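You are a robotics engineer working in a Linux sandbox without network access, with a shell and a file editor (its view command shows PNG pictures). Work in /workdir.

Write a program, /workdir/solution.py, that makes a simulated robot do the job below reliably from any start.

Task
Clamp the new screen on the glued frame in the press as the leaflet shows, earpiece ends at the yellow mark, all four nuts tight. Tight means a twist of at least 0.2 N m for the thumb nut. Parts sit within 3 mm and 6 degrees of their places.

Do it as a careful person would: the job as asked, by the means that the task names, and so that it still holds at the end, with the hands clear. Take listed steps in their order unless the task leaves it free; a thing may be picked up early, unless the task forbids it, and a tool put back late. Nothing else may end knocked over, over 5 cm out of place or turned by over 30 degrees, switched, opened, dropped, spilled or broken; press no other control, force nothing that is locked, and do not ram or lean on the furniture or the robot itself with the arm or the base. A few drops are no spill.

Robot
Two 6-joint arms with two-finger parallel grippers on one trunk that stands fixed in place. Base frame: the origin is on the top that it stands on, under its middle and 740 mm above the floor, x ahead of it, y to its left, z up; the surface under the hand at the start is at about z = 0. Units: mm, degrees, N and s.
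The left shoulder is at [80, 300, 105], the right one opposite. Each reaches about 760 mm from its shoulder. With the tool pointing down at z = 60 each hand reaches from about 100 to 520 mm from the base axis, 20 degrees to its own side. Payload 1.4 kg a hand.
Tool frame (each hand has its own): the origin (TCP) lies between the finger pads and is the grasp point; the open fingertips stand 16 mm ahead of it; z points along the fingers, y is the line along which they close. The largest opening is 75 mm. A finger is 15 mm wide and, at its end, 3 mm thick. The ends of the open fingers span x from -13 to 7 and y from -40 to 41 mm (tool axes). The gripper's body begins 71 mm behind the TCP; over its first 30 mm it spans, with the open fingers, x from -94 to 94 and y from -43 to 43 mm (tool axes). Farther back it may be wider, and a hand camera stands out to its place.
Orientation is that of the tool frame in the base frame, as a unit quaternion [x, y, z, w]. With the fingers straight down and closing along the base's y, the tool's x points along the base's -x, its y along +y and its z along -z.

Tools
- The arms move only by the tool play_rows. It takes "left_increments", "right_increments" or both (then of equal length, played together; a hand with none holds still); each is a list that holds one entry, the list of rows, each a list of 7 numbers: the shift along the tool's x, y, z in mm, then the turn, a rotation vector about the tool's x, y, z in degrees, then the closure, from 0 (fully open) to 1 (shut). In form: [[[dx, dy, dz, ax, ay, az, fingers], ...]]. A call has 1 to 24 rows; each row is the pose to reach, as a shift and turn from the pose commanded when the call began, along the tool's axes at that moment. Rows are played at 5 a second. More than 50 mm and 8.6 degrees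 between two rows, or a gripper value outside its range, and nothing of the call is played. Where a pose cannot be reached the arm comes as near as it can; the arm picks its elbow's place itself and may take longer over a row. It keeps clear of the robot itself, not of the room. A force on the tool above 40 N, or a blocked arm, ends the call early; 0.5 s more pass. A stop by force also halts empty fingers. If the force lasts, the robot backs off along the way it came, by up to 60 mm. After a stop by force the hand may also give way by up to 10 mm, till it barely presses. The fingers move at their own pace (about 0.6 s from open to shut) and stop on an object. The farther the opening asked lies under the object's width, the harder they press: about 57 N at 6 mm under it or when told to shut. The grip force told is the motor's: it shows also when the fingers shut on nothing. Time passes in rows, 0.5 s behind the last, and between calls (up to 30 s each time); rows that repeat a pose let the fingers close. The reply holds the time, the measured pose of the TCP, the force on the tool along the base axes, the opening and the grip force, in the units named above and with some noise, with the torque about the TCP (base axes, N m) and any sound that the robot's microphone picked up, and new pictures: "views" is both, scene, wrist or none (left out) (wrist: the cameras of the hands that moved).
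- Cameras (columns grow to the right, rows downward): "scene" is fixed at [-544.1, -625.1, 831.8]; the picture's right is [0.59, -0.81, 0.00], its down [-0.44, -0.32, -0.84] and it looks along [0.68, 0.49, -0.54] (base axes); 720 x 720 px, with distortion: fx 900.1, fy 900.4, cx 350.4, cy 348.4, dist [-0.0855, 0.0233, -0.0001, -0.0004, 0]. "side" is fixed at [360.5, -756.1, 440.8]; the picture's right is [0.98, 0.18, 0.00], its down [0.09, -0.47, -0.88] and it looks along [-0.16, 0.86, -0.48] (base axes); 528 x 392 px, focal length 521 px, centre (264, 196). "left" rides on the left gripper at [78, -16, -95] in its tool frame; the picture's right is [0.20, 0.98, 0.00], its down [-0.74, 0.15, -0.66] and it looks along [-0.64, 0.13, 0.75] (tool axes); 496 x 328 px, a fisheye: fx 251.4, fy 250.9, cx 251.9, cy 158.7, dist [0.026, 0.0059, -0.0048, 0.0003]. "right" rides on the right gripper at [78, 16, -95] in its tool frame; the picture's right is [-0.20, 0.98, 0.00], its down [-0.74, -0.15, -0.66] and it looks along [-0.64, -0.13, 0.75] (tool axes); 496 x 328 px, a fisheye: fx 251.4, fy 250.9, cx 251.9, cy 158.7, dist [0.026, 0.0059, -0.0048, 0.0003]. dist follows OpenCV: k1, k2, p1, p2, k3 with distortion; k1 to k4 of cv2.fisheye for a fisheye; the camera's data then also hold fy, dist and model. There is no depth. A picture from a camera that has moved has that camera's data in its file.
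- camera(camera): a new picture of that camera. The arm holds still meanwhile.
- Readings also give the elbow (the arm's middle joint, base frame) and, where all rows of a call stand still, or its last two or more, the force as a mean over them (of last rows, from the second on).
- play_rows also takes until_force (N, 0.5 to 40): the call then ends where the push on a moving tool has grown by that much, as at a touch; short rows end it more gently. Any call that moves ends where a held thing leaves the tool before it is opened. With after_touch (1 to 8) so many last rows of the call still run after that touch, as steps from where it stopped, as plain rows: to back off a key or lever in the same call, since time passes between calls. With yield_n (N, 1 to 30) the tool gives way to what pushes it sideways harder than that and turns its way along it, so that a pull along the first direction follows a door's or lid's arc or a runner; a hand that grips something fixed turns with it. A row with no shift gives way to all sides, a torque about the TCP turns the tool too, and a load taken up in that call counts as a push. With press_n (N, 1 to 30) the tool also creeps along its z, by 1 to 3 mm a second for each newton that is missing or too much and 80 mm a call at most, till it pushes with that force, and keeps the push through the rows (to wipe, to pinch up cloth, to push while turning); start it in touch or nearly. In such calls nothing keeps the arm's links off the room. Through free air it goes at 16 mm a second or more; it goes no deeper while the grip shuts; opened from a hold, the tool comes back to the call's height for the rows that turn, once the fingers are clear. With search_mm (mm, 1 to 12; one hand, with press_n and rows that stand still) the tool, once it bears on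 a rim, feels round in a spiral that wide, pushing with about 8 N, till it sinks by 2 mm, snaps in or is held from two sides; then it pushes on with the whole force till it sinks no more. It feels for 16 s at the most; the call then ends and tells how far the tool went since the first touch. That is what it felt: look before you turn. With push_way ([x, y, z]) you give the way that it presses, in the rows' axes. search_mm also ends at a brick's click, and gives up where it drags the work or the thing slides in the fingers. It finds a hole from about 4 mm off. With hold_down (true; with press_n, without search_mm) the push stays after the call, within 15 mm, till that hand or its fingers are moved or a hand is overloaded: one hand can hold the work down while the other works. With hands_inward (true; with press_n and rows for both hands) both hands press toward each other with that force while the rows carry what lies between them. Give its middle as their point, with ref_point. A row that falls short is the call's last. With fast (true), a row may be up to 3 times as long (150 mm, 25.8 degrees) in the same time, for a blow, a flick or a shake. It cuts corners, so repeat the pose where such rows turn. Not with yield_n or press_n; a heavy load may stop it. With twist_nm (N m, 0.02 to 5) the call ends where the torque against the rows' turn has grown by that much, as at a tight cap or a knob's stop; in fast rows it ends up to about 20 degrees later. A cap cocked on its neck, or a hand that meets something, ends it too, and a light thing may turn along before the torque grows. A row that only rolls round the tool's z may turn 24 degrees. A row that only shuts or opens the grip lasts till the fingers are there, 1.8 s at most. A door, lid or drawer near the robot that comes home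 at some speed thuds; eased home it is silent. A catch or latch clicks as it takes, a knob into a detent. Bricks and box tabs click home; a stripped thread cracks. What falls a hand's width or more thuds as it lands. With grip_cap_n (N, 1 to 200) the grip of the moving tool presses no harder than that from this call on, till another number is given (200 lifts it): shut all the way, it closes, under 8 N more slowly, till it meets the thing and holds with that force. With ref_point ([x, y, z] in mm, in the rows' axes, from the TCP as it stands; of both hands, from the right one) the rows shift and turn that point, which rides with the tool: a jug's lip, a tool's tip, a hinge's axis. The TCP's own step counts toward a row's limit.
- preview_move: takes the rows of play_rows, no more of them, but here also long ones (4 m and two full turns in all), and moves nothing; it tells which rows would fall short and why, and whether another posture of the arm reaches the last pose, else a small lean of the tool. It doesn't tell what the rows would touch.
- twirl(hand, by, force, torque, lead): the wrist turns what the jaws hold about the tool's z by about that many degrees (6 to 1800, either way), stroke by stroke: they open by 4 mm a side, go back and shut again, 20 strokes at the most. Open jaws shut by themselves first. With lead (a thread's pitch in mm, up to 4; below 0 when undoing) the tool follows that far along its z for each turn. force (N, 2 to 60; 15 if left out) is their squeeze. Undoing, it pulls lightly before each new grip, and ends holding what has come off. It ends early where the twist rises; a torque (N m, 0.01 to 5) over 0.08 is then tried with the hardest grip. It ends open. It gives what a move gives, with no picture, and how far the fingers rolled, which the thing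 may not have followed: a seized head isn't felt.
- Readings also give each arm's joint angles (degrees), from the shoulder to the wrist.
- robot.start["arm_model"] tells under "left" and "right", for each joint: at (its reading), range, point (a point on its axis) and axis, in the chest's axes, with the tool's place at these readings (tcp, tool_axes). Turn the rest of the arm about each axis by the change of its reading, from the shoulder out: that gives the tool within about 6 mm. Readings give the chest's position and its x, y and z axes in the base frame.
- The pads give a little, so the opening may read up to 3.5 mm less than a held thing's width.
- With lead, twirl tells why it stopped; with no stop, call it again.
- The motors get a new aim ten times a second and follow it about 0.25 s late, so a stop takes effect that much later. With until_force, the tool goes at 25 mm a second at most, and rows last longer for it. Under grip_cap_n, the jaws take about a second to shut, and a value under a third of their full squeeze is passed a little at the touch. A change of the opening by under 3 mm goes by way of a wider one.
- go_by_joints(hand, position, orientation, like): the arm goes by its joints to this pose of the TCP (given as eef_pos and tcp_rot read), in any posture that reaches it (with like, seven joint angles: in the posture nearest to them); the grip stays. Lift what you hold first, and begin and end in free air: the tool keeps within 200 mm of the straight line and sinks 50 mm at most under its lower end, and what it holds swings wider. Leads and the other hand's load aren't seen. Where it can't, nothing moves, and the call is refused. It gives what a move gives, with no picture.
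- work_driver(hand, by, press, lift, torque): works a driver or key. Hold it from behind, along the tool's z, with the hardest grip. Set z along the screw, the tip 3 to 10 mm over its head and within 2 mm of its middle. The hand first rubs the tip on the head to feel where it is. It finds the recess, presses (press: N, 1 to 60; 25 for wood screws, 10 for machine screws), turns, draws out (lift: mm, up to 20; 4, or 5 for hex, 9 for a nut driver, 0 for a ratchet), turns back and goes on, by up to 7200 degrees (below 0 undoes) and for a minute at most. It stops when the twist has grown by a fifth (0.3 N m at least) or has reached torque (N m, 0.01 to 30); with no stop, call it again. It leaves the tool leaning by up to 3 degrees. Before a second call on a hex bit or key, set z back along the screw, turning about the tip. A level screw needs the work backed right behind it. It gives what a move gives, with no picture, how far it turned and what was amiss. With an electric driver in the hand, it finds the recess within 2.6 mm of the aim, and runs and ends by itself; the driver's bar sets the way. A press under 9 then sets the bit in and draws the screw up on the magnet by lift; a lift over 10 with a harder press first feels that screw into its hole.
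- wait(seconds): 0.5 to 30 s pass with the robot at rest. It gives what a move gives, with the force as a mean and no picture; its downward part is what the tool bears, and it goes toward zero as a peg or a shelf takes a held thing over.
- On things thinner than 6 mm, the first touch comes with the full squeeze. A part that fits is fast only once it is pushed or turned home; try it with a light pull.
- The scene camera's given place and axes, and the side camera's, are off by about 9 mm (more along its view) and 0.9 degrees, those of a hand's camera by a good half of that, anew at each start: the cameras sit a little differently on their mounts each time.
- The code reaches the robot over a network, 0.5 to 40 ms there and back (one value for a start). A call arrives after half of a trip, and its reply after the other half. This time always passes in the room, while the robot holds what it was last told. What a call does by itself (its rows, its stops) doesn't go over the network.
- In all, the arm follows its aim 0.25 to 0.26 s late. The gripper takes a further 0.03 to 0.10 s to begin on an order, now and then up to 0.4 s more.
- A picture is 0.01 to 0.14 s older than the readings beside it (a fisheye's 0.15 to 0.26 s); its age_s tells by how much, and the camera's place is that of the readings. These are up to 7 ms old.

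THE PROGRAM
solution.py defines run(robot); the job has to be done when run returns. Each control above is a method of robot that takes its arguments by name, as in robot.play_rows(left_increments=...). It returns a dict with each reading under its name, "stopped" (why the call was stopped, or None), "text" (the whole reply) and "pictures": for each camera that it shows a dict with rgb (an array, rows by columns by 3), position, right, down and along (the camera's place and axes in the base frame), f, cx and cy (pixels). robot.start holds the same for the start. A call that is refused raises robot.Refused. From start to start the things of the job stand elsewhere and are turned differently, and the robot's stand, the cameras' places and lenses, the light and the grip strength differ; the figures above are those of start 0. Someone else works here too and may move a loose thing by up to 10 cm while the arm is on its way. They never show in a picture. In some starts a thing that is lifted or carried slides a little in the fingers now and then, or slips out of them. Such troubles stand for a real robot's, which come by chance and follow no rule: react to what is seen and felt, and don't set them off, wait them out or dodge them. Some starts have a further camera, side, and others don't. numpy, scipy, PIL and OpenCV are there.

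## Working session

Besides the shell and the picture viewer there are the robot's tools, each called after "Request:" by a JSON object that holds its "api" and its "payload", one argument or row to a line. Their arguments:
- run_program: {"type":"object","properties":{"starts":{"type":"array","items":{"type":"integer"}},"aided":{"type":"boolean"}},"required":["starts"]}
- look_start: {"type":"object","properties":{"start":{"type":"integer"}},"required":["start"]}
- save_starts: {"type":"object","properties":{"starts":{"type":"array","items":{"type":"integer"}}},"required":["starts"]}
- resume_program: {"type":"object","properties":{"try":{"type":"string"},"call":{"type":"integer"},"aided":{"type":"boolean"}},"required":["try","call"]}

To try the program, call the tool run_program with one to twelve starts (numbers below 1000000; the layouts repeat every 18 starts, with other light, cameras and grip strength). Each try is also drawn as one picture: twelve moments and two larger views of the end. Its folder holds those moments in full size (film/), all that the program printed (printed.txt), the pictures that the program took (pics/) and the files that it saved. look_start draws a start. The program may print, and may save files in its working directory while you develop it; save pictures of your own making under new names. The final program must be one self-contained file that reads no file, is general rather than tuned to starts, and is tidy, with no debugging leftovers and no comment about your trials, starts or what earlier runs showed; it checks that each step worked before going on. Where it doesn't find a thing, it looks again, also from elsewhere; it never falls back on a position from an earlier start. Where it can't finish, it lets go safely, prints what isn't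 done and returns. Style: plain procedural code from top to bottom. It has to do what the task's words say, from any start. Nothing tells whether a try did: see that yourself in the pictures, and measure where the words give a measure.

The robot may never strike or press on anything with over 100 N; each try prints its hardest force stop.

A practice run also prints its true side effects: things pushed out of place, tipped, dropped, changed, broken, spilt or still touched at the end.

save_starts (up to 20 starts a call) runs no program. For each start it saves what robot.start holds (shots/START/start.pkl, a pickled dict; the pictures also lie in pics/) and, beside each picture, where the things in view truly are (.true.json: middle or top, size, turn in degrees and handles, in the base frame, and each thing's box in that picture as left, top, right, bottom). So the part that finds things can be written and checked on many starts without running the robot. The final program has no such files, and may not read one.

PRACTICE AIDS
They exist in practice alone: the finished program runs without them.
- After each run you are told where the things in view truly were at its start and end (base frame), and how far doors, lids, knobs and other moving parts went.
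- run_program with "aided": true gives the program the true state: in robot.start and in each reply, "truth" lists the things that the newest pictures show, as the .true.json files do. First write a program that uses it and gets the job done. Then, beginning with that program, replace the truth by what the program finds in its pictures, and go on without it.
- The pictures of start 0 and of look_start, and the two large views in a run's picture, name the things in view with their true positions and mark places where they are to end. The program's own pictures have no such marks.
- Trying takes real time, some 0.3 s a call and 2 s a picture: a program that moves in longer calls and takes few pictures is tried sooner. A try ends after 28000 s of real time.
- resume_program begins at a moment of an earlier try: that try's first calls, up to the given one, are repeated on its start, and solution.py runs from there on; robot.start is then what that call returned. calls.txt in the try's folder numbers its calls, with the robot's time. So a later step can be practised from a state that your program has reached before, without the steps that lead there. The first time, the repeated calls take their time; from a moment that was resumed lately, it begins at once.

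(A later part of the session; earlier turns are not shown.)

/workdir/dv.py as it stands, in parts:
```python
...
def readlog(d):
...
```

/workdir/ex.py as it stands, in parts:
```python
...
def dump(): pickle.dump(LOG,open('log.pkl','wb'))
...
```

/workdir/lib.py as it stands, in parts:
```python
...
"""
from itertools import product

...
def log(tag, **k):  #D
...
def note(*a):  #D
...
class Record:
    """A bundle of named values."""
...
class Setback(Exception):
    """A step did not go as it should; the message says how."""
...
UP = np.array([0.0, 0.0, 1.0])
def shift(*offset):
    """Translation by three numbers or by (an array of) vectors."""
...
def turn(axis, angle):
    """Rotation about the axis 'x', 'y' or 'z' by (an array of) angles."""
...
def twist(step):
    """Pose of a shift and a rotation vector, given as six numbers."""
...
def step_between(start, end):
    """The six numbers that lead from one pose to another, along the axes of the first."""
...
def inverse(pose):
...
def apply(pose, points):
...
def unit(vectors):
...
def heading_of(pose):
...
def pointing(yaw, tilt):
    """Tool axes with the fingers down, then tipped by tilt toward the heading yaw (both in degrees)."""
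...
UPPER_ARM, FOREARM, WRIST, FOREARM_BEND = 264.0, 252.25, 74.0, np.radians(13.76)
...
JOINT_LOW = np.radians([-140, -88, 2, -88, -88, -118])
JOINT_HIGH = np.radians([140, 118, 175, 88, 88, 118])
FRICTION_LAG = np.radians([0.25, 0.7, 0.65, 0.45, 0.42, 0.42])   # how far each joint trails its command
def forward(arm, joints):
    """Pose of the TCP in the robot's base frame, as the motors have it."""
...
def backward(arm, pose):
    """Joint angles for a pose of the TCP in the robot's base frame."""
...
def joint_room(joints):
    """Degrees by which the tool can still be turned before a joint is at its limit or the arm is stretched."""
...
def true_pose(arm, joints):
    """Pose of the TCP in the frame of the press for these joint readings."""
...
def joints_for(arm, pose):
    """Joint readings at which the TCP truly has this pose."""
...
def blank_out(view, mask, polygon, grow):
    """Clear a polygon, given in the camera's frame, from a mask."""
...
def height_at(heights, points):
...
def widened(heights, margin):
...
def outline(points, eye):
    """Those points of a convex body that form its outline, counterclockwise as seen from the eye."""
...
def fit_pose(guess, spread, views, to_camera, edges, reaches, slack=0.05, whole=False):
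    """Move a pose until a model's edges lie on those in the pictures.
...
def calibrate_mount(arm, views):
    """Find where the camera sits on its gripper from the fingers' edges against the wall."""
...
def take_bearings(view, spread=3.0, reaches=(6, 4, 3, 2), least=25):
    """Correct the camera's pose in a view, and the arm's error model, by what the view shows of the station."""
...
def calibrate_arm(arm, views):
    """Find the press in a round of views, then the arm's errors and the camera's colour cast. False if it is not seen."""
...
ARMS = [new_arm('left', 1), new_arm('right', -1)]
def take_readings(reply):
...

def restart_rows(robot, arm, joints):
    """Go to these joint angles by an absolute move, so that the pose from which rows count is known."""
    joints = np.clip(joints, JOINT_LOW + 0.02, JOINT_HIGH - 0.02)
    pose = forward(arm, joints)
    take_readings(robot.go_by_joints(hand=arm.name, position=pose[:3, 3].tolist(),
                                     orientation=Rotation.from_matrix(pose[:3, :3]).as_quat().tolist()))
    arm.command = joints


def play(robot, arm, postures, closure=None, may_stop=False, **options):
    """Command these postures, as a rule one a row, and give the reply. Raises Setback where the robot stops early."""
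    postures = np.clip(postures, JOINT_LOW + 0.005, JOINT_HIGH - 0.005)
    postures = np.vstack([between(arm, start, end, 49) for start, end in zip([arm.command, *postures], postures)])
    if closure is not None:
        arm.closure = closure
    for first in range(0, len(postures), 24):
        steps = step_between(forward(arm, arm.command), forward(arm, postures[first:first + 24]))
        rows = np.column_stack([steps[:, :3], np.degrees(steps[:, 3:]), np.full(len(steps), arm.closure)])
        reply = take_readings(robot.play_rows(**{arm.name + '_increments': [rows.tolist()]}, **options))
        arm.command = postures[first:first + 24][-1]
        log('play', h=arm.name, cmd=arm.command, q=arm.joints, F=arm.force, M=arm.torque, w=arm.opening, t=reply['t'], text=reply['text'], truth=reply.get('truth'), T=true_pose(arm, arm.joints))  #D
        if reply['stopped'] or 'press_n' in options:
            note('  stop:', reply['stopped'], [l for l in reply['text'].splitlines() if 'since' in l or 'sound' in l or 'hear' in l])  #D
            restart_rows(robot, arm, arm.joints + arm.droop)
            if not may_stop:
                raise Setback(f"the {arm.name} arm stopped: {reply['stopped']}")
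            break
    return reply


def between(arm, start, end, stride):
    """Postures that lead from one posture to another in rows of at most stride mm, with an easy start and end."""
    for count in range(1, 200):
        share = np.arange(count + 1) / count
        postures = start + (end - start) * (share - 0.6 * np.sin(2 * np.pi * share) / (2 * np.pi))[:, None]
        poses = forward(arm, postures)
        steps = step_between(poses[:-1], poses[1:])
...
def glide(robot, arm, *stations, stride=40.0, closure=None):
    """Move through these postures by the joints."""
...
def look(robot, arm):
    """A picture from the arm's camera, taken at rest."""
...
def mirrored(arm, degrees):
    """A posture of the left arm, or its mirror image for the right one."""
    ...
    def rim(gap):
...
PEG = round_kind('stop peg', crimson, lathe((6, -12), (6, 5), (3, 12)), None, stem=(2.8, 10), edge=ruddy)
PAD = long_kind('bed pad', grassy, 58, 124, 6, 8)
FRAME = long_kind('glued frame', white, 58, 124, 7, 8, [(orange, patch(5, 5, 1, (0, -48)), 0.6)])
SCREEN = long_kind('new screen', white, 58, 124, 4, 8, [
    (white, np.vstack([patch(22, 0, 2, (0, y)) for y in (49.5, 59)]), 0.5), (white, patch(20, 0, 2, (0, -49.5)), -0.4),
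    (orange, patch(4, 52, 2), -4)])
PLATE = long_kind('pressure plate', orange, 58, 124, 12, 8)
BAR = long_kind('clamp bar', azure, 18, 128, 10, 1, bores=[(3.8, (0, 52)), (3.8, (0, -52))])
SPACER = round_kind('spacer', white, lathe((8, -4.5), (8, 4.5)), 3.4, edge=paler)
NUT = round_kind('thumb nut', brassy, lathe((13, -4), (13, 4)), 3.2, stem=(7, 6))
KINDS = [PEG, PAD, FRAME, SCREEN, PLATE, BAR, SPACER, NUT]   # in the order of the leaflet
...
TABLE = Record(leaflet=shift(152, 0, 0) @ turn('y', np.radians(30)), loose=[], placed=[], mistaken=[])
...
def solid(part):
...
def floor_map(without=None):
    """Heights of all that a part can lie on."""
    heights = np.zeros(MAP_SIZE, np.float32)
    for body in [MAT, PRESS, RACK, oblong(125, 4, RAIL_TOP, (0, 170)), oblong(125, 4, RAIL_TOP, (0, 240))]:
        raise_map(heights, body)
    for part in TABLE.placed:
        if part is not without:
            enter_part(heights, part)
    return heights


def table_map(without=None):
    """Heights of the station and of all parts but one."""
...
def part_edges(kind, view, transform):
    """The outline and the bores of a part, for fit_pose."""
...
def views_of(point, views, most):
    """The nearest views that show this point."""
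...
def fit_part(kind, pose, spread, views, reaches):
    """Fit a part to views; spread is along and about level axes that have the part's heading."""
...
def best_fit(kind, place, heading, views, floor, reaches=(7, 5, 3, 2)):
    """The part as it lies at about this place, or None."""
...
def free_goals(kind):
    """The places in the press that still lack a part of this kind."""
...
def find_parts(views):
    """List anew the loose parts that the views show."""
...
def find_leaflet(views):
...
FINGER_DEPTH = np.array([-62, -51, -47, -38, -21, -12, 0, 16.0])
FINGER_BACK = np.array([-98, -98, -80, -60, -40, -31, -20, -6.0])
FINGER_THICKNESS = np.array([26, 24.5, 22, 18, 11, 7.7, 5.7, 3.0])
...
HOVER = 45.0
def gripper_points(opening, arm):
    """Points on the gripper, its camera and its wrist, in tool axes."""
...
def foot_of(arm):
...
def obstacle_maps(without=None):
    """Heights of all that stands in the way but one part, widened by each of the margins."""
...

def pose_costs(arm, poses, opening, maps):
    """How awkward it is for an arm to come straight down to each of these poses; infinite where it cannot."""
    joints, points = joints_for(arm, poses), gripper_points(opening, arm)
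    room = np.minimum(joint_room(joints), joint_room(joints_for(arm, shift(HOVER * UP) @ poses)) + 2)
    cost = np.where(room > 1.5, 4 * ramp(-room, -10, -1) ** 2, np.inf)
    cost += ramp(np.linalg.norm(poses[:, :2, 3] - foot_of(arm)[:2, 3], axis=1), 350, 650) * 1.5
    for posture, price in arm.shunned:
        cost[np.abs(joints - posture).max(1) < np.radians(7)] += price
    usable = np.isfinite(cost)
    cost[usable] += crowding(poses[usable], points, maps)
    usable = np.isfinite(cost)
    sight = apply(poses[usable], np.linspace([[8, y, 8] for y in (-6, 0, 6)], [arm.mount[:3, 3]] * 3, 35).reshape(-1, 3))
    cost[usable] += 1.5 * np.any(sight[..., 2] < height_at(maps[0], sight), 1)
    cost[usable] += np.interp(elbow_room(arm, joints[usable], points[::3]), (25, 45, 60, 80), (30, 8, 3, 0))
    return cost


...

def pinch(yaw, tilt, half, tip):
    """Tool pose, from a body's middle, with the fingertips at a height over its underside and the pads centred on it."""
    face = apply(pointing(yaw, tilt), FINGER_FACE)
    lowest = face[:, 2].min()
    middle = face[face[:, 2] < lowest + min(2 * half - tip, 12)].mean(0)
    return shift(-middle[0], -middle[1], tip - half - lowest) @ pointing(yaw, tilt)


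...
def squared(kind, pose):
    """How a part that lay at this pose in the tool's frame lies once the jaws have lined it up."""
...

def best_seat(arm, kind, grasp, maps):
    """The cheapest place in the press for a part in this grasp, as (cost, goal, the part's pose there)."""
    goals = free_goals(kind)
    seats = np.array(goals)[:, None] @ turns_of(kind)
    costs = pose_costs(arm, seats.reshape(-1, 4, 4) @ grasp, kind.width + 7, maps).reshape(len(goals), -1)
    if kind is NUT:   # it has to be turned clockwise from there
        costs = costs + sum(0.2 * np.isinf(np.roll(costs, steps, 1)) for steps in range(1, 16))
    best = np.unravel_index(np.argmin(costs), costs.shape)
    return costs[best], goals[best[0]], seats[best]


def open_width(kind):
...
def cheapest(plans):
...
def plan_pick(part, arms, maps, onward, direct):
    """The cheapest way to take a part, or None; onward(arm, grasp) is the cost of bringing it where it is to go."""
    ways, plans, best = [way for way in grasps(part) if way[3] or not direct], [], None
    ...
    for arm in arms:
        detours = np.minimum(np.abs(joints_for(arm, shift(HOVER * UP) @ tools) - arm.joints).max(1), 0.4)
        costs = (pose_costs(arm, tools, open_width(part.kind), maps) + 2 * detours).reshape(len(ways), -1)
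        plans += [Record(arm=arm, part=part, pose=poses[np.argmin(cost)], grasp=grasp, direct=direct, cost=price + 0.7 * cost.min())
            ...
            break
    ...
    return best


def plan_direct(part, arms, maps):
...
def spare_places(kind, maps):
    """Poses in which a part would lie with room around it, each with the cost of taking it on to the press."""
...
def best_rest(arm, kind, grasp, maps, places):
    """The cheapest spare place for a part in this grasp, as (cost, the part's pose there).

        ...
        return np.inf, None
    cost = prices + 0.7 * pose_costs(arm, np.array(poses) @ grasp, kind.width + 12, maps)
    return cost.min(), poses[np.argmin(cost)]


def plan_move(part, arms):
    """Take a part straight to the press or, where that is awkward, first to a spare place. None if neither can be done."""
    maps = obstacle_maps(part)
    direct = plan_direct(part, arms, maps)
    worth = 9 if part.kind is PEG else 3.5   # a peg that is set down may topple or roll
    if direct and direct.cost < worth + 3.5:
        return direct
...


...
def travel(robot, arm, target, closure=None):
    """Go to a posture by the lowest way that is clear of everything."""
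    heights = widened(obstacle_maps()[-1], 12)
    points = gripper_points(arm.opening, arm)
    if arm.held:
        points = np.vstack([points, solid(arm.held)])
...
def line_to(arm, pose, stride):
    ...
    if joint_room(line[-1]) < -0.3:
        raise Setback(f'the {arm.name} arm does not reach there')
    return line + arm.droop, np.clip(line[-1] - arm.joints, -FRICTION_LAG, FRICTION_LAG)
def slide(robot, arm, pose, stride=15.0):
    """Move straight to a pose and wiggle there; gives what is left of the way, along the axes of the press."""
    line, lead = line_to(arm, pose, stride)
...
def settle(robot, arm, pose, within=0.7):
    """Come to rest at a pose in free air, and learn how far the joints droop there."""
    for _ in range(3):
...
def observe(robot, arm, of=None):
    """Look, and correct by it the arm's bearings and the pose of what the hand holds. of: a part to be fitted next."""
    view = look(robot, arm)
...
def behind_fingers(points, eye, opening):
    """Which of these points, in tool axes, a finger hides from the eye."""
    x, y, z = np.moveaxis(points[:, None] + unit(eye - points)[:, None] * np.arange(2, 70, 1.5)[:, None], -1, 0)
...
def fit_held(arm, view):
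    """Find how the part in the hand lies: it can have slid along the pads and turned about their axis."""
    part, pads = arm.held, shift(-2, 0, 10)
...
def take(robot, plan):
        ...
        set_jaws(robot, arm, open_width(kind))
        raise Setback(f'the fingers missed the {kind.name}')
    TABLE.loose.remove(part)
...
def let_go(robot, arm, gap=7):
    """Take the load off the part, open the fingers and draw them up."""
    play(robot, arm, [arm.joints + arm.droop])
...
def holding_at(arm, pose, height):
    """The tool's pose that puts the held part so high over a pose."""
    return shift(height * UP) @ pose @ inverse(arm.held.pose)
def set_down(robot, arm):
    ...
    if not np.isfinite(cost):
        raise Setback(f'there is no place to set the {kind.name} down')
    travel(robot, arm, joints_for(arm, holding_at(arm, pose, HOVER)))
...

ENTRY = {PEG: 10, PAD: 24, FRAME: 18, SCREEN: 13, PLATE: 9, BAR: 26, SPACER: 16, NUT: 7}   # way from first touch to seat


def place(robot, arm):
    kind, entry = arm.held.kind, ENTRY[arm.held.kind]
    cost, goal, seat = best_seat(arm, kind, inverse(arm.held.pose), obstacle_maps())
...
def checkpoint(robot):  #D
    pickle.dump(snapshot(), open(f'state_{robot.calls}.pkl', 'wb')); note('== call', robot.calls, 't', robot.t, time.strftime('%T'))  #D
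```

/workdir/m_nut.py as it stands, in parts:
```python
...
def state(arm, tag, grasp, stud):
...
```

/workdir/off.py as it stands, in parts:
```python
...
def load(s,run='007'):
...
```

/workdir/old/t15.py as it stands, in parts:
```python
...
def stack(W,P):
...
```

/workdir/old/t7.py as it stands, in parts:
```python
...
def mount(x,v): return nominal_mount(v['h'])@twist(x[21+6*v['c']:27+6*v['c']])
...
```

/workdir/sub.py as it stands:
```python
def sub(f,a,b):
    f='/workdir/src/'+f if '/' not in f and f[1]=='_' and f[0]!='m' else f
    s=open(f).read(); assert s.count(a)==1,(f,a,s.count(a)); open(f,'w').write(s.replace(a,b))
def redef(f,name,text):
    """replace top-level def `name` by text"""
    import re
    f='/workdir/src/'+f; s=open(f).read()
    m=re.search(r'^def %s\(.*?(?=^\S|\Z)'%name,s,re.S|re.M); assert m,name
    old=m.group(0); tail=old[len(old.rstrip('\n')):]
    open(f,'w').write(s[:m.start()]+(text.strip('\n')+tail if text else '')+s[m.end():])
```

```bash
cd /workdir && sed -n '/^def checkpoint/,$p' runs/011_start3/solution.py | cut -c1-260 | tail -n +3 | head -70; head -50 runs/011_start3/notes.txt | cut -c1-170 | grep -v "settle\|travel\|bearings" | head -40
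```

```text
def poke(robot, arm, at, aim, depth=4):
    line = joints_for(arm, np.array([at(h, *aim) for h in (17, 13, 11.5, 10, 10 - depth / 2, 10 - depth)]))
    lead = FRICTION_LAG * np.where(line[-1] > line[0], 1, -1)
    up = raised(arm, arm.joints, 4)
    play(robot, arm, np.vstack([up - lead, line[0] - 2 * lead, line[0] - lead, line[0] + lead, line[1:] + lead]) + arm.droop)

def tip(arm, seat):
    return apply(tool_pose(arm) @ arm.held.pose, [[0, 0, -22]])[0] - apply(seat, [[0, 0, -22]])[0]

def run(robot):
    import traceback
    robot = Counted(robot); rng = np.random.default_rng(1)
    try:
        prepare(robot); checkpoint(robot)
        for peg in range(2):
            parts = [p for p in TABLE.loose if p.kind is PEG]
            plans = sorted(filter(None, (plan_direct(p, ARMS, obstacle_maps(p)) for p in parts)), key=lambda p: p.cost); plan = plans[0 if peg == 0 else min(3, len(plans) - 1)]
            arm = plan.arm
            for o in ARMS:
                if o is not arm: park(robot, o)
            take(robot, plan)
            cost, goal, seat = best_seat(arm, PEG, inverse(arm.held.pose), obstacle_maps())
            travel(robot, arm, joints_for(arm, holding_at(arm, seat, HOVER))); observe(robot, arm)
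            slide(robot, arm, holding_at(arm, seat, 16)); observe(robot, arm)
            at = lambda h, x=0, y=0: shift(x, y, 0) @ holding_at(arm, seat, h)
            settle(robot, arm, at(14)); checkpoint(robot)
            # A: pokes over a known flat spot, to see how repeatable they are; then over a grid about the hole
            corr = np.zeros(2)
            for k, want in enumerate([np.array([0, 8.0 * np.sign(seat[1, 3])])] * 5 + [np.array([x, y]) * 0.8 for x in (0, -1, 1, -2, 2) for y in (0, -1, 1, -2, 2)]):
                poke(robot, arm, at, want + corr); p = tip(arm, seat)
                log('poke', peg=peg, k=k, want=want, cmd=want + corr, p=p, F=arm.force)
                if p[2] > 8.7: corr = corr + 0.6 * (want - p[:2])
                else: withdraw(robot, arm, 6)
            # stiffness: press on the flat and drag
            poke(robot, arm, at, np.array([0, 8.0 * np.sign(seat[1, 3])]), 6); base = arm.command
            for d in ([4, 0], [8, 0], [12, 0], [0, 0], [0, 4], [0, 8], [0, 12], [0, 0]):
                d = np.array(d) * [1, np.sign(seat[1, 3])]
                play(robot, arm, [base + joints_for(arm, at(4, *d)) - joints_for(arm, at(4))] * 2)
                log('drag', peg=peg, d=d, p=tip(arm, seat), F=arm.force, lag=np.degrees(arm.command - arm.joints))
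            withdraw(robot, arm, 12); observe(robot, arm)
            # B: tilt and drag
            away = unit(seat[:2, 3] - min(STUDS, key=lambda s: np.linalg.norm(seat[:2, 3] - s)))
            ways = []
            for a in np.radians(np.arange(0, 360, 30)):
                lean = turn('z', a) @ turn('y', np.radians(14)) @ turn('z', -a)
                T = shift(seat[:3, 3] + [0, 0, -12]) @ lean @ shift(-seat[:3, 3] + [0, 0, 22]) @ at(0)
                ways.append((pose_costs(arm, T[None], 12, obstacle_maps())[0], a))
            note(ways); a = min(ways)[1]; u = np.array([np.cos(a), np.sin(a), 0])
            def leaning(angle, along, h, off):
                lean = turn('z', a) @ turn('y', np.radians(angle)) @ turn('z', -a)
                return shift(seat[:3, 3] + [*off, h - 22] + along * u) @ lean @ shift(-seat[:3, 3] + [0, 0, 22]) @ at(0)
            for trial in range(9):
                off = (trial > 0) * 1.6 * np.array([np.cos(trial * np.pi / 4), np.sin(trial * np.pi / 4)]); ps = []
                slide(robot, arm, leaning(14, -2, 15, off)); ps.append(tip(arm, seat))
                for T, stride in [(leaning(14, -2, 7, off), 2), (leaning(14, 10, 7, off), 3), (leaning(0, 8, 5, off), 2), (leaning(0, 0, 3, off), 3)]:
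                    line, lead = line_to(arm, T, stride)
                    if len(ps) > 1:
                        q0 = joints_for(arm, last); q1 = joints_for(arm, T)
                        line = np.linspace(q0, q1, 7)[1:] + arm.droop; lead = lead0
                    else: lead0 = lead * [0, 1, 1, 0, 0, 0]
                    play(robot, arm, line + lead); last = T; ps.append(tip(arm, seat))
                log('tilt', peg=peg, trial=trial, off=off, u=u, ps=ps)
                if trial < 8 or ps[-1][2] > 7: withdraw(robot, arm, 16)
                if trial % 3 == 2 and trial < 8: observe(robot, arm)
            if ps[-1][2] > 7: return
            slide(robot, arm, at(-2), 4.0)
            let_go(robot, arm); TABLE.placed.append(Record(kind=PEG, pose=goal))
    except Exception:
== call 54 t 94.2 22:20:10
  close fit [0.97 0.88 0.  ] ((0.9), (0.99), (1.0))
  grip 10.9 [-0.3  0.2  0.1]
  held 36 39 0.83 [-1.03  0.04 -0.47  0.1  -0.14 -0.01] slid 0.86 [-0.47 -0.09 -1.18  0.04 -1.68 -0.  ]
  held 35 38 0.79 [-0.13 -0.03  0.09  0.12 -0.19 -0.01] slid 0.79 [-0.05 -0.07 -0.01  0.1  -1.2  -0.01]
== call 67 t 131.3 22:20:34
  held 37 39 0.81 [ 0.06  0.09 -0.06  0.09 -0.21 -0.02] slid 0.85 [ 0.87 -0.1  -1.02  0.04 -2.68  0.  ]
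[((0.42184857521305663), (0.0)), ((0.0), (0.5235987755982988)), ((0.0), (1.0471975511965976)), ((0.0), (1.5707963267948966)), ((0.0), (2.0943951023931953)), ((0.0), (2.61
  held 35 38 0.82 [ 0.07  0.02 -0.03  0.07 -0.09 -0.01] slid 0.84 [ 0.55 -0.09 -0.61  0.03 -0.82 -0.  ]
  held 36 38 0.81 [ 0.02  0.01 -0.04  0.1  -0.12 -0.01] slid 0.86 [ 0.42 -0.1  -0.54  0.06 -1.29 -0.  ]
  close fit [0.28 0.08 0.  ] ((0.88), (0.97), (1.0))
  grip 10.9 [-1.1  0.  -0.2]
  held 26 35 0.68 [-0.72  0.07 -0.12 -0.03 -0.03  0.01] slid 0.69 [-1.41 -0.02  0.84 -0.04  0.83  0.01]
  held 32 35 0.83 [-0.07  0.02  0.03 -0.05 -0.05  0.01] slid 0.84 [-0.43 -0.03  0.51 -0.06  0.1   0.02]
== call 188 t 349.5 22:24:31
  held 27 35 0.72 [-0.01  0.03  0.09 -0.01 -0.    0.  ] slid 0.73 [-0.76 -0.08  1.14 -0.03  1.19  0.01]
[((inf), (0.0)), ((inf), (0.5235987755982988)), ((inf), (1.0471975511965976)), ((inf), (1.5707963267948966)), ((0.4858940781781475), (2.0943951023931953)), ((0.4068165855
  held 26 34 0.7 [-0.02  0.    0.02 -0.01  0.01  0.  ] slid 0.7 [-0.7  -0.08  0.99 -0.02  1.34  0.  ]
  held 26 34 0.7 [ 0.01 -0.    0.01 -0.01  0.02  0.  ] slid 0.7 [-0.66 -0.09  0.94 -0.01  1.4   0.  ]
```

```bash
cd /workdir && python3 - <<'E'
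from dv import *
import collections
C=collections.Counter(); ex={}
for d in sorted(os.listdir('runs')):
    if d[:3] not in('008','009','010','011','012','013'): continue
    try: L,P=readlog(d)
    except Exception as e: continue
    for e in L:
        if e['tag']=='play':
            for l in e['text'].splitlines():
                if not re.match(r'(t:|left_|right_|chest|(left|right) joints allow)',l):
                    k=re.sub(r'-?[\d.]+','N',l)[:200]; C[k]+=1; ex[k]=(d,np.degrees(e['cmd']-e['q']).round(1))
for k,v in C.most_common(30): print(v,k,ex[k])
E
```

```text
21 the left tool went since the first touch: [N, N, N] ('009_start7', array([ 1.4,  4.9, -7.1,  6.5,  1.6, -0.2]))
11 the right tool went since the first touch: [N, N, N] ('009_start7', array([ 1.4,  3.3, -8.2,  7. ,  2.7,  0.4]))
8 stopped in row N (left hand): it sank and bears again, or is held from two sides; the commanded pose is now the measured one ('009_start3', array([ 0.4,  0.1, -0.7,  0.8, -1.1,  0.5]))
7 right hand out of reach, approached as far as the arm can: row N (row N: the arm would meet the robot's body; short by N mm and N degrees) ('009_start7', array([-3.4,  3.1, -9.4,  4.9, -0.5,  3. ]))
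5 right hand out of reach, approached as far as the arm can: row N (row N: joint N at its end (N is at the shoulder); short by N mm and N degrees) ('009_start7', array([-131.1,  -29.1,   35.7,   -7.1,   -6.1,    5.5]))
3 stopped in row N (right hand): it sank and bears again, or is held from two sides; the commanded pose is now the measured one ('009_start7', array([ 1.4,  3.3, -8.2,  7. ,  2.7,  0.4]))
1 right hand out of reach, approached as far as the arm can: row N (row N: the arm can't take that pose from this posture; short by N mm and N degrees) ('008_start12', array([ -0.4,  18.6, -33.7,  23.2,   0.9,  -0.3]))
1 stopped in row N (left hand): the torque grew by the amount asked; the commanded pose is now the measured one ('013_start15', array([-0.1,  0.6, -1.3,  1.3, -0. ,  1. ]))
```

```bash
cd /workdir && cp -r src old/src_ctx5 && cat > src/f_handling.py <<'E'


# ---------------------------------------------------------------- getting about

PARKED = (45, 0, 95, 80, 0, 0)
# A dying wiggle works each joint to the middle of its friction.
WIGGLE = np.outer([1.6, -1.4, 1.2, -1, 0.8, -0.6, 0.3, 0], [1, 1, -1, 1, 1, 1] * FRICTION_LAG)


def closure_for(width):
    return float(np.clip(1 - width / 75, 0, 1))


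def tool_pose(arm):
    return true_pose(arm, arm.joints)


def raised(arm, joints, rise):
    """A posture with the tool that much higher, leaning outward where the arm cannot keep it as it is."""
    pose, leans = shift(rise * UP) @ true_pose(arm, joints), np.radians(np.arange(0, 40, 1.0))
    axis = pose[:3, :3].T @ unit(np.cross(pose[:3, 3] - foot_of(arm)[:3, 3], UP))
    options = joints_for(arm, pose @ twist(np.outer(leans, [0, 0, 0, *axis])))
    return np.clip(options[np.argmax(np.minimum(joint_room(options), 2) - 8 * leans)], JOINT_LOW + 0.02, JOINT_HIGH - 0.02)


def travel(robot, arm, target, closure=None, onward=()):
    """Go to a posture by the lowest way that is clear of everything.

    Gives False, without moving, where the robot finds that the arm cannot get there and through the onward postures.
    """
    heights = widened(obstacle_maps()[-1], 12)
    points = gripper_points(arm.opening, arm)
    if arm.held:
        points = np.vstack([points, solid(arm.held)])
    ways = []
    for tucked, rise in product((False, True), (0, 25, 50, 80, 120)):
        ends = [raised(arm, joints, rise) for joints in (arm.command, target)]
        middle = [np.array([end[0], -0.1, 1.6, 1.35, end[4], end[5]]) for end in ends] if tucked else []
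        stations = [ends[0], *middle, ends[1]]
        path = np.vstack([between(arm, start, end, 20) for start, end in zip(stations, stations[1:])])
        placed = apply(true_pose(arm, path), points)
        gap = (placed[..., 2] - height_at(heights, placed)).min()
        ways.append((max(0, 18 - gap) + 0.01 * rise + 2 * tucked, path, (stations if rise else middle) + [target]))
    ways.sort(key=lambda way: way[0])
    for cost, path, stations in ways:
        if cost < ways[0][0] + 8 and within_reach(robot, arm, np.vstack([path[::len(path) // 18 + 1], target, *onward])):
            note('  travel', arm.name, cost, len(stations))  #D
            glide(robot, arm, *stations, stride=35.0, closure=closure)
            return True
    return False


def park(robot, arms):
    for arm in arms:
        parked = mirrored(arm, PARKED)
        if np.abs(arm.command - parked).max() > 0.01 and not travel(robot, arm, parked):
            restart_rows(robot, arm, raised(arm, arm.joints, 100))
            restart_rows(robot, arm, parked)


def shun(arm, pose, price):
    """Make the planning avoid the posture that an arm has at this pose."""
    arm.shunned.append((joints_for(arm, pose), price))


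def hover(robot, arm, pose, closure=None):
    """Bring the hand over a pose, with the other one out of the way. False where it could not go down to the pose."""
    park(robot, [other for other in ARMS if other is not arm])
    joints = joints_for(arm, pose)
    arrived = travel(robot, arm, raised(arm, joints, HOVER), closure, [raised(arm, joints, 20), joints])
    if not arrived:
        shun(arm, pose, 20)
    return arrived


def line_to(arm, pose, stride):
    """Commands that take the tool straight to a pose, and how far they must run ahead for the joints' friction."""
    start = tool_pose(arm)
    step = step_between(start, pose)
    count = int(max(np.linalg.norm(step[:3]) / stride, np.linalg.norm(step[3:]) / 0.08)) + 1
    line = joints_for(arm, start @ twist(np.outer(np.arange(1, count + 1) / count, step)))
    if joint_room(line[-1]) < -1.5 or line[-1, 2] < FOREARM_BEND + 0.05:
        raise Setback(f'the {arm.name} arm does not reach there')
    return line + arm.droop, np.clip(line[-1] - arm.joints, -FRICTION_LAG, FRICTION_LAG)


def slide(robot, arm, pose, stride=15.0):
    """Move straight to a pose and wiggle there; gives what is left of the way, along the axes of the press."""
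    line, lead = line_to(arm, pose, stride)
    play(robot, arm, np.vstack([line[:-1] + lead, line[-1] + WIGGLE]))
    return pose[:3, 3] - tool_pose(arm)[:3, 3]


def settle(robot, arm, pose, within):
    """Come to rest at a pose in free air, and learn how far the joints droop there."""
    for _ in range(3):
        miss = slide(robot, arm, pose)
        if np.linalg.norm(miss) > 9:
            shun(arm, pose, 2)
            raise Setback(f'something is in the way of the {arm.name} hand')
        arm.droop = np.clip(arm.droop + 0.4 * np.clip(joints_for(arm, pose) - arm.joints, -FRICTION_LAG, FRICTION_LAG), -0.02, 0.02)
        note('  settle', miss, np.degrees(arm.droop))  #D
        if np.linalg.norm(miss) < within:
            break


def withdraw(robot, arm, rise=HOVER):
    line = np.array([raised(arm, arm.joints, height) for height in np.linspace(0, rise, int(rise / 10) + 2)[1:]])
    play(robot, arm, line + arm.droop + np.clip(line[-1] - arm.joints, -FRICTION_LAG, FRICTION_LAG))


def set_jaws(robot, arm, width):
    play(robot, arm, [arm.command] * 3, closure_for(width))


def grips(arm, kind):
    return arm.closure == 1 and abs(arm.opening + 1 - kind.width) < 3


# ---------------------------------------------------------------- close looks

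def observe(robot, arm, of=None):
    """Look, and correct by it the arm's bearings and the pose of what the hand holds. of: a part to be fitted next."""
    if arm.held and not grips(arm, arm.held.kind):
        raise Setback(f'the {arm.held.kind.name} has slipped from the fingers')
    view = look(robot, arm)
    view.heights = widened(table_map(), 1.5)
    if arm.held:
        fit_held(arm, view)
        blank_out(view, view.free, outline(apply(inverse(arm.mount), solid(arm.held)), np.zeros(3)), 4)
    take_bearings(view)
    note('  bearings', view.fit.matched, view.fit.sighted, arm.missed[:3], np.degrees(arm.missed[3:]))  #D
    view.heights = widened(table_map(of), 1.5) if of else view.heights
    return view


def behind_fingers(points, eye, opening):
    """Which of these points, in tool axes, a finger hides from the eye."""
    x, y, z = np.moveaxis(points[:, None] + unit(eye - points)[:, None] * np.arange(2, 70, 1.5)[:, None], -1, 0)
    inside = (z < 17) & (x < 6.5) & (x > np.interp(z, FINGER_DEPTH, FINGER_BACK) - 1)
    across = np.abs(y) - opening / 2
    return np.any(inside & (across > -0.3) & (across < np.interp(z, FINGER_DEPTH, FINGER_THICKNESS) + 1), 1)


def fit_held(arm, view):
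    """Find how the part in the hand lies: it can have slid along the pads and turned about their axis."""
    part, pads = arm.held, shift(-2, 0, 10)
    seat = inverse(pads) @ squared(part.kind, part.pose)

    def edges(view, transform):
        return [(apply(seat, points), directions @ seat[:3, :3].T, cue,
                 clear & ~behind_fingers(apply(arm.mount @ transform @ seat, points), arm.mount[:3, 3], arm.opening))
                for points, directions, cue, clear in part_edges(part.kind, view, transform @ seat)]

    def fitted(guess, spread, reaches):
        return fit_pose(guess, spread, [view], lambda view, poses: inverse(arm.mount) @ poses, edges, reaches, whole=True)

    fit = fitted(pads, [1, 0.25, 0.7, 0.005, 0.012, 0.005], (5, 3, 2, 2))
    slips = [(0, 0, 0), (0, 4, 0), (0, 0, 0.2), (0, 0, -0.2), (4, 0, 0), (-4, 0, 0)] + [(11, 0, 0), (-11, 0, 0)] * (not part.kind.round)
    slid = max((fitted(pads @ twist([x, 0, z, 0, angle, 0]), [3, 0.25, 3, 0.005, 0.12, 0.005], (10, 6, 4, 3, 2))
                for x, z, angle in slips), key=lambda fit: fit.score)
    note('  held', fit.matched, fit.sighted, fit.score, step_between(pads, fit.pose) * [1, 1, 1, 57, 57, 57], 'slid', slid.score, step_between(pads, slid.pose) * [1, 1, 1, 57, 57, 57], 'SLID' * int(slid.score > max(fit.score + 0.15, 0.55) and slid.matched > 20))  #D
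    if slid.score > max(fit.score + 0.15, 0.55) and slid.matched > 20:
        fit = slid
    if fit.share > 0.45:
        part.pose = fit.pose @ seat


def refit(robot, arm, part, views):
    """Add a look at a loose part to the views that there are of it, and correct its pose."""
    views.append(observe(robot, arm, part))
    fit = best_fit(part.kind, part.pose[:2, 3], heading_of(part.pose), views, floor_map(), (14, 9, 6, 4, 3, 2))
    note('  close fit', fit and (fit.pose[:3, 3] - part.pose[:3, 3]), fit and (round(fit.score, 2), round(fit.colour, 2), round(fit.pose[2, 2], 2)))  #D
    if not fit or fit.score < 0.4 or fit.colour < 0.35:
        TABLE.mistaken.append(part)
        raise Setback(f'the {part.kind.name} is not where it was')
    part.pose = fit.pose


def inspect(robot, part):
    """Take a close look at a part for which there seems to be no grasp."""
    maps = obstacle_maps()
    poses = shift(part.pose[:3, 3] + 30 * UP) @ np.array([pointing(*way) for way in product(range(0, 360, 20), (0, 20, 40))])
    costs = np.array([pose_costs(arm, poses, 75, maps, HOVER) for arm in ARMS])
    side, way = np.unravel_index(np.argmin(costs), costs.shape)
    if np.isfinite(costs.min()) and hover(robot, ARMS[side], poses[way], 0):
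        refit(robot, ARMS[side], part, [])


# ---------------------------------------------------------------- taking and setting down

def take(robot, plan):
    """Look at a part from close by, plan anew by that look, grasp it and lift it. Gives the plan followed, or None."""
    arm, part, kind, views = plan.arm, plan.part, plan.part.kind, []
    while not views or np.abs(raised(arm, joints_for(arm, plan.pose @ plan.grasp), HOVER) - arm.joints).max() > 0.25:
        if len(views) > 3 or not hover(robot, arm, plan.pose @ plan.grasp, closure_for(open_width(kind))):
            return None
        refit(robot, arm, part, views)
        allowance, plan = plan.cost + 3, plan_move(part, [arm])
        if not plan or plan.cost > allowance:
            return None
    tool = plan.pose @ plan.grasp
    if not within_reach(robot, arm, joints_for(arm, shift(np.outer([20, 0], UP)) @ tool)):
        return shun(arm, tool, 20)
    slide(robot, arm, shift(20 * UP) @ tool)
    settle(robot, arm, tool, 1.3)
    before = inverse(tool_pose(arm)) @ plan.pose
    set_jaws(robot, arm, 0)
    note('  grip', arm.opening, arm.force, 'tilt', np.degrees(np.arccos(-tool[2, 2])), plan.direct, plan.cost)  #D
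    if not grips(arm, kind):
        set_jaws(robot, arm, open_width(kind))
        shun(arm, tool, 1)
        raise Setback(f'the fingers missed the {kind.name}')
    TABLE.loose.remove(part)
    arm.held = Record(kind=kind, pose=squared(kind, before), origin=plan.pose)
    withdraw(robot, arm)
    observe(robot, arm)
    return plan


def held_pose(arm):
    return tool_pose(arm) @ arm.held.pose


def holding_at(arm, pose, height):
    """The tool's pose that puts the held part so high over a pose."""
    return shift(np.multiply.outer(height, UP)) @ pose @ inverse(HELD_BIAS @ arm.held.pose)


def let_go(robot, arm, gap):
    """Take the load off the part, open the fingers and draw them up."""
    play(robot, arm, [arm.joints + arm.droop])
    set_jaws(robot, arm, arm.held.kind.width + gap)
    arm.held = None
    withdraw(robot, arm)


def set_down(robot, arm):
    """Put the held part on a spare place or, for want of one, back where it was."""
    kind, maps = arm.held.kind, obstacle_maps()
    places = spare_places(kind, maps)
    for _ in range(4):
        cost, pose = best_rest(arm, kind, inverse(arm.held.pose), maps, places)
        pose = pose if np.isfinite(cost) else arm.held.origin
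        note('  set down', cost, pose[:3, 3], pose[2, 2])  #D
        if hover(robot, arm, holding_at(arm, pose, 0)):
            break
    else:
        raise Setback(f'there is no place to set the {kind.name} down')
    observe(robot, arm)
    settle(robot, arm, holding_at(arm, pose, 6), 1.2)
    slide(robot, arm, holding_at(arm, pose, -1.5), 2.0)
    let_go(robot, arm, 12)
    TABLE.loose.append(Record(kind=kind, pose=pose))
    refit(robot, arm, TABLE.loose[-1], [])


# ---------------------------------------------------------------- putting a part in the press

def poke(robot, arm, seat, height):
    """Lift the held part a little and bring it down on its seat, with the joints' friction taken up beforehand.

    height is where it would meet the rim. Gives where it came to rest, from the seat.
    """
    line = joints_for(arm, holding_at(arm, seat, height + np.array([7, 3, 1.5, 0, -2, -4, -6])))
    lead = FRICTION_LAG * np.sign(line[-1] - line[0])
    rows = [raised(arm, arm.joints, 4) - lead, line[0] - 2 * lead, line[0] - lead, line + lead]
    play(robot, arm, np.vstack(rows) + arm.droop)
    return (tool_pose(arm) @ HELD_BIAS @ arm.held.pose)[:3, 3] - seat[:3, 3]


def push_home(robot, arm, seat):
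    """Push a part that has entered down to its seat. False where it stays well above it."""
    for depth in (2.5, 8):
        slide(robot, arm, holding_at(arm, seat, -depth), 4.0)
        height = held_pose(arm)[2, 3] - seat[2, 3]
        note('  pushed', height, arm.force)  #D
        if height < 1.8:
            break
    return height < (8 if arm.held.kind in (SPACER, BAR) else 3.5)   # these drop the rest of the way by themselves


def insert(robot, arm, seat, finish):
    """Feel for the hole or stud with short pokes, each where it most likely is after the misses so far.

    finish(robot, arm, seat) takes a part on from where it has entered, and tells whether that went well.
    """
    kind, entry = arm.held.kind, ENTRY[arm.held.kind]
    spots = np.stack(np.meshgrid(*[np.arange(-5, 5.1, 0.2)] * 2, indexing='ij'), -1)
    chance = 1 / (1 + (spots ** 2).sum(2) / 3) ** 3
    drift, catch = np.zeros(2), 0.7 if kind is PEG else 1.3
    for attempt in range(20):
        aim = spots[np.unravel_index(np.argmax(cv2.GaussianBlur(chance, (0, 0), 3)), chance.shape)]
        if attempt % 5 == 0:
            slide(robot, arm, holding_at(arm, seat, entry + 9))
            observe(robot, arm)
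            drift += 0.8 * np.clip(aim - poke(robot, arm, shift(*aim + drift, 0) @ seat, entry + 9)[:2] - aim - drift, -3, 3)
        landing = poke(robot, arm, shift(*aim + drift, 0) @ seat, entry) + [*aim + drift, -entry]
        note('  poke', aim, landing, drift, arm.force)  #D
        if landing[2] > -2.1:
            drift += 0.6 * np.clip(aim - landing[:2], -2, 2)
        elif finish(robot, arm, shift(*landing[:2], 0) @ seat):
            return True
        else:
            slide(robot, arm, holding_at(arm, shift(*landing[:2], 0) @ seat, entry + 5), 5.0)
        chance *= 1 - 0.85 * np.exp(-(np.linalg.norm(spots - landing[:2], axis=2) / catch) ** 3)
    withdraw(robot, arm)
    return False


def sits_at(kind, goal, views):
    """Whether the views show a part of this kind at a place in the press."""
    expected = shift(0, 0, 3 * (kind is NUT)) @ goal   # a nut is at first only just on its thread
    fit = fit_part(kind, expected, [2, 2, 1.2, 0.03, 0.03, 0.03], views, (8, 6, 4, 3, 2))
    miss = step_between(expected, fit.pose)
    note('  sits', fit.pose[:3, 3] - goal[:3, 3], np.degrees(miss[3:]), fit.score, fit.sighted, fit.colour)  #D
    return fit.score > 0.4 and fit.colour > 0.35 and np.abs(miss[:3]).max() < 3.2 and np.abs(miss[3:]).max() < 0.1


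def place(robot, arm):
    """Put the held part in the press, trying other places and postures where one fails."""
    kind = arm.held.kind
    for _ in range(4):
        cost, goal, seat = best_seat(arm, kind, inverse(arm.held.pose), obstacle_maps())
        note('  goal', goal[:3, 3], cost)  #D
        if cost > 16:
            break
        if not hover(robot, arm, holding_at(arm, seat, 0)):
            continue
        observe(robot, arm)
        if seat_costs(arm, kind, seat[None], inverse(arm.held.pose), obstacle_maps())[0] > cost + 8:
            continue
        if insert(robot, arm, seat, thread_on if kind is NUT else push_home):
            part = Record(kind=kind, pose=goal, turns=arm.held.turns if kind is NUT else 0)
            let_go(robot, arm, 7)
            if not sits_at(kind, goal, [observe(robot, arm)]):
                raise Setback(f'the {kind.name} does not sit in its place')
            return TABLE.placed.append(part)
        shun(arm, holding_at(arm, seat, 0), 6)
    set_down(robot, arm)
E
cat > src/g_nuts.py <<'E'


# ---------------------------------------------------------------- the nuts

NUT_TRAVEL = 3.4     # turns, and mm, from where a nut takes its thread to where it meets the spacer
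NUT_OPENING = 42.0
TIGHT = 0.45         # N m as read; of this the wrist's own friction is about 0.1
WRIST_STIFFNESS = 8.0   # N m for each radian that the command runs ahead of a tight nut


def swing(robot, arm, middle, grasp, start, end, **options):
    """Turn the tool about the vertical through a point, from one heading to another."""
    line = joints_for(arm, shift(middle) @ turn('z', np.linspace(start, end, int(abs(end - start) / 0.13) + 2)) @ grasp)
    return play(robot, arm, line[1:] + arm.droop + FRICTION_LAG * np.tanh(np.diff(line, axis=0) / 0.002), **options)


def stroke_costs(arm, middle, grasp, headings, maps):
    poses = shift(middle) @ turn('z', headings) @ grasp
    return np.where(joint_room(joints_for(arm, poses)) > 3, pose_costs(arm, poses, NUT_OPENING, maps, 20), np.inf)


def thread_on(robot, arm, seat):
    """Turn the held nut, resting on the tip of its stud, on to the thread, and try it with a light pull."""
    grasp, middle, start = inverse(HELD_BIAS @ arm.held.pose), seat[:3, 3], heading_of(seat)
    headings = start - np.radians(np.arange(0, 240, 4))
    blocked = np.append(stroke_costs(arm, middle + NUT_TRAVEL * UP, grasp, headings, obstacle_maps()) > 14, True)
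    end = headings[np.argmax(blocked[1:])]
    nut, arm.held = arm.held, None   # should the arm stop now, the nut is to stay on its stud
    swing(robot, arm, middle + UP, grasp, start, end)
    height = (tool_pose(arm) @ nut.pose)[2, 3]
    line, lead = line_to(arm, shift(*middle[:2], height + 6) @ turn('z', end) @ grasp, 2.0)
    play(robot, arm, line + lead)
    arm.held, nut.turns = nut, (start - end) / (2 * np.pi)
    note('  threaded', np.degrees(start - end), height, held_pose(arm)[2, 3] - height, arm.force, arm.opening)  #D
    if held_pose(arm)[2, 3] < height + 1.6 and height < middle[2] + NUT_TRAVEL + 2:
        return True
    if slide(robot, arm, shift(middle + 13 * UP) @ turn('z', end) @ grasp, 3.0)[2] > 5:
        return True
    swing(robot, arm, middle + 13 * UP, grasp, end, start)
    return False


def plan_strokes(nut):
    """The arm, the grasp and the first and last heading of the longest stroke that can be made on a nut."""
    maps, middle, strokes = obstacle_maps(nut), nut.pose[:3, 3], []
    for arm, tilt in product(ARMS, (8, 15, 22, 29, 36)):
        grasp, outward = pinch(0, tilt, NUT.half, -3), middle - foot_of(arm)[:3, 3]
        headings = np.arctan2(outward[1], outward[0]) + np.radians(np.arange(180, -181, -4))
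        usable = stroke_costs(arm, middle, grasp, headings, maps) < 7
        for run in np.split(np.arange(len(headings)), np.flatnonzero(np.diff(usable)) + 1):
            if usable[run[0]] and len(run) > 8:
                at_hand = np.abs(arm.command - mirrored(arm, PARKED)).max() > 0.01
                strokes.append((len(run) + 15 * at_hand - abs(tilt - 15) / 3, arm, grasp, *headings[run[[0, -1]]]))
    if not strokes:
        raise Setback('neither hand can turn one of the nuts')
    return max(strokes, key=lambda stroke: stroke[0])[1:]


def screw(robot, arm, middle, grasp, start, end):
    """Turn a gripped nut clockwise toward a heading: briskly while it runs free, else in small steps till it is tight.

    Gives the heading that was reached, and whether the nut is tight.
    """
    heading, torque, free_steps = start, 0.0, 0
    while heading > end + 0.01 and torque < TIGHT:
        if free_steps >= 2:
            stopped = swing(robot, arm, middle, grasp, heading, end, twist_nm=0.12, may_stop=True)['stopped']
            turned = heading_of(turn('z', -(heading + end) / 2) @ tool_pose(arm) @ inverse(grasp))
            heading, torque, free_steps = (heading + end) / 2 + turned if stopped else end, 0.0, 0
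        else:
            step = np.clip((TIGHT + 0.15 - torque) / WRIST_STIFFNESS, 0.025, 0.06)
            swing(robot, arm, middle, grasp, heading, heading - step)
            heading, torque = heading - step, arm.torque[2]
            free_steps = free_steps + 1 if torque < 0.17 else 0
        note('    screw', np.degrees(start - heading), arm.torque[2], np.degrees(arm.command - arm.joints)[5], arm.force, arm.opening)  #D
    return heading, torque >= TIGHT


def run_down(robot, nut, turns):
    """Turn a nut, stroke by stroke, till it has made so many turns in all or is tight. Tells whether it is tight."""
    def middle():
        return nut.pose[:3, 3] + max(0, NUT_TRAVEL - nut.turns) * UP

    arm, grasp, start, end = plan_strokes(nut)
    note('nut', arm.name, nut.pose[:2, 3], nut.turns, turns, np.degrees(start - end), np.degrees(np.arccos(-grasp[2, 2])))  #D
    if not hover(robot, arm, shift(middle()) @ turn('z', start) @ grasp, closure_for(NUT_OPENING)):
        raise Setback('the hand cannot get at one of the nuts')
    observe(robot, arm)
    while True:
        slide(robot, arm, shift(middle()) @ turn('z', start) @ grasp)
        set_jaws(robot, arm, 0)
        if not grips(arm, NUT):
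            TABLE.placed.remove(nut)
            raise Setback('one of the nuts is not on its stud')
        heading, tight = screw(robot, arm, middle(), grasp, start, max(end, start - 2 * np.pi * max(turns - nut.turns, 0.04)))
        nut.turns += (start - heading) / (2 * np.pi)
        set_jaws(robot, arm, NUT_OPENING)
        if tight or nut.turns > turns - 0.1:
            withdraw(robot, arm, 30)
            return tight
        swing(robot, arm, middle(), grasp, heading, start)


def tighten(robot):
    """One round over the nuts, crosswise, so that the bars come down evenly. Tells whether all were tight as found."""
    nuts = [part for goal in NUT.goals for part in TABLE.placed if part.pose is goal]
    turns = max(NUT_TRAVEL - 0.5, min(nut.turns for nut in nuts) + 0.8)
    before = [nut.turns for nut in nuts]
    tight = [run_down(robot, nut, turns) for nut in nuts]
    note('round', tight, np.array([nut.turns for nut in nuts]))  #D
    return all(tight) and max(nut.turns - earlier for nut, earlier in zip(nuts, before)) < 10 / 360
E
python3 - <<'E'
from sub import *
# motion
redef('c_motion.py','restart_rows','''
def restart_rows(robot, arm, joints):
    """Go to these joint angles by an absolute move, so that the pose from which rows count is known."""
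    joints = np.clip(joints, JOINT_LOW + 0.02, JOINT_HIGH - 0.02)
    pose = forward(arm, joints)
    take_readings(robot.go_by_joints(hand=arm.name, position=pose[:3, 3].tolist(),
                                     orientation=Rotation.from_matrix(pose[:3, :3]).as_quat().tolist()))
    arm.command = joints


def rows_for(arm, postures):
    """The argument by which the robot takes these postures as rows."""
    steps = step_between(forward(arm, arm.command), forward(arm, postures))
    rows = np.column_stack([steps[:, :3], np.degrees(steps[:, 3:]), np.full(len(steps), arm.closure)])
    return {arm.name + '_increments': [rows.tolist()]}


def within_reach(robot, arm, postures):
    text = robot.preview_move(**rows_for(arm, postures))['text']
    if 'fall short' in text: note('  preview', text[:150])  #D
    return 'fall short' not in text
''')
redef('c_motion.py','play','''
def play(robot, arm, postures, closure=None, may_stop=False, **options):
    """Command these postures, as a rule one a row, and give the reply. Raises Setback where the robot stops early."""
    postures = np.clip(postures, JOINT_LOW + 0.005, JOINT_HIGH - 0.005)
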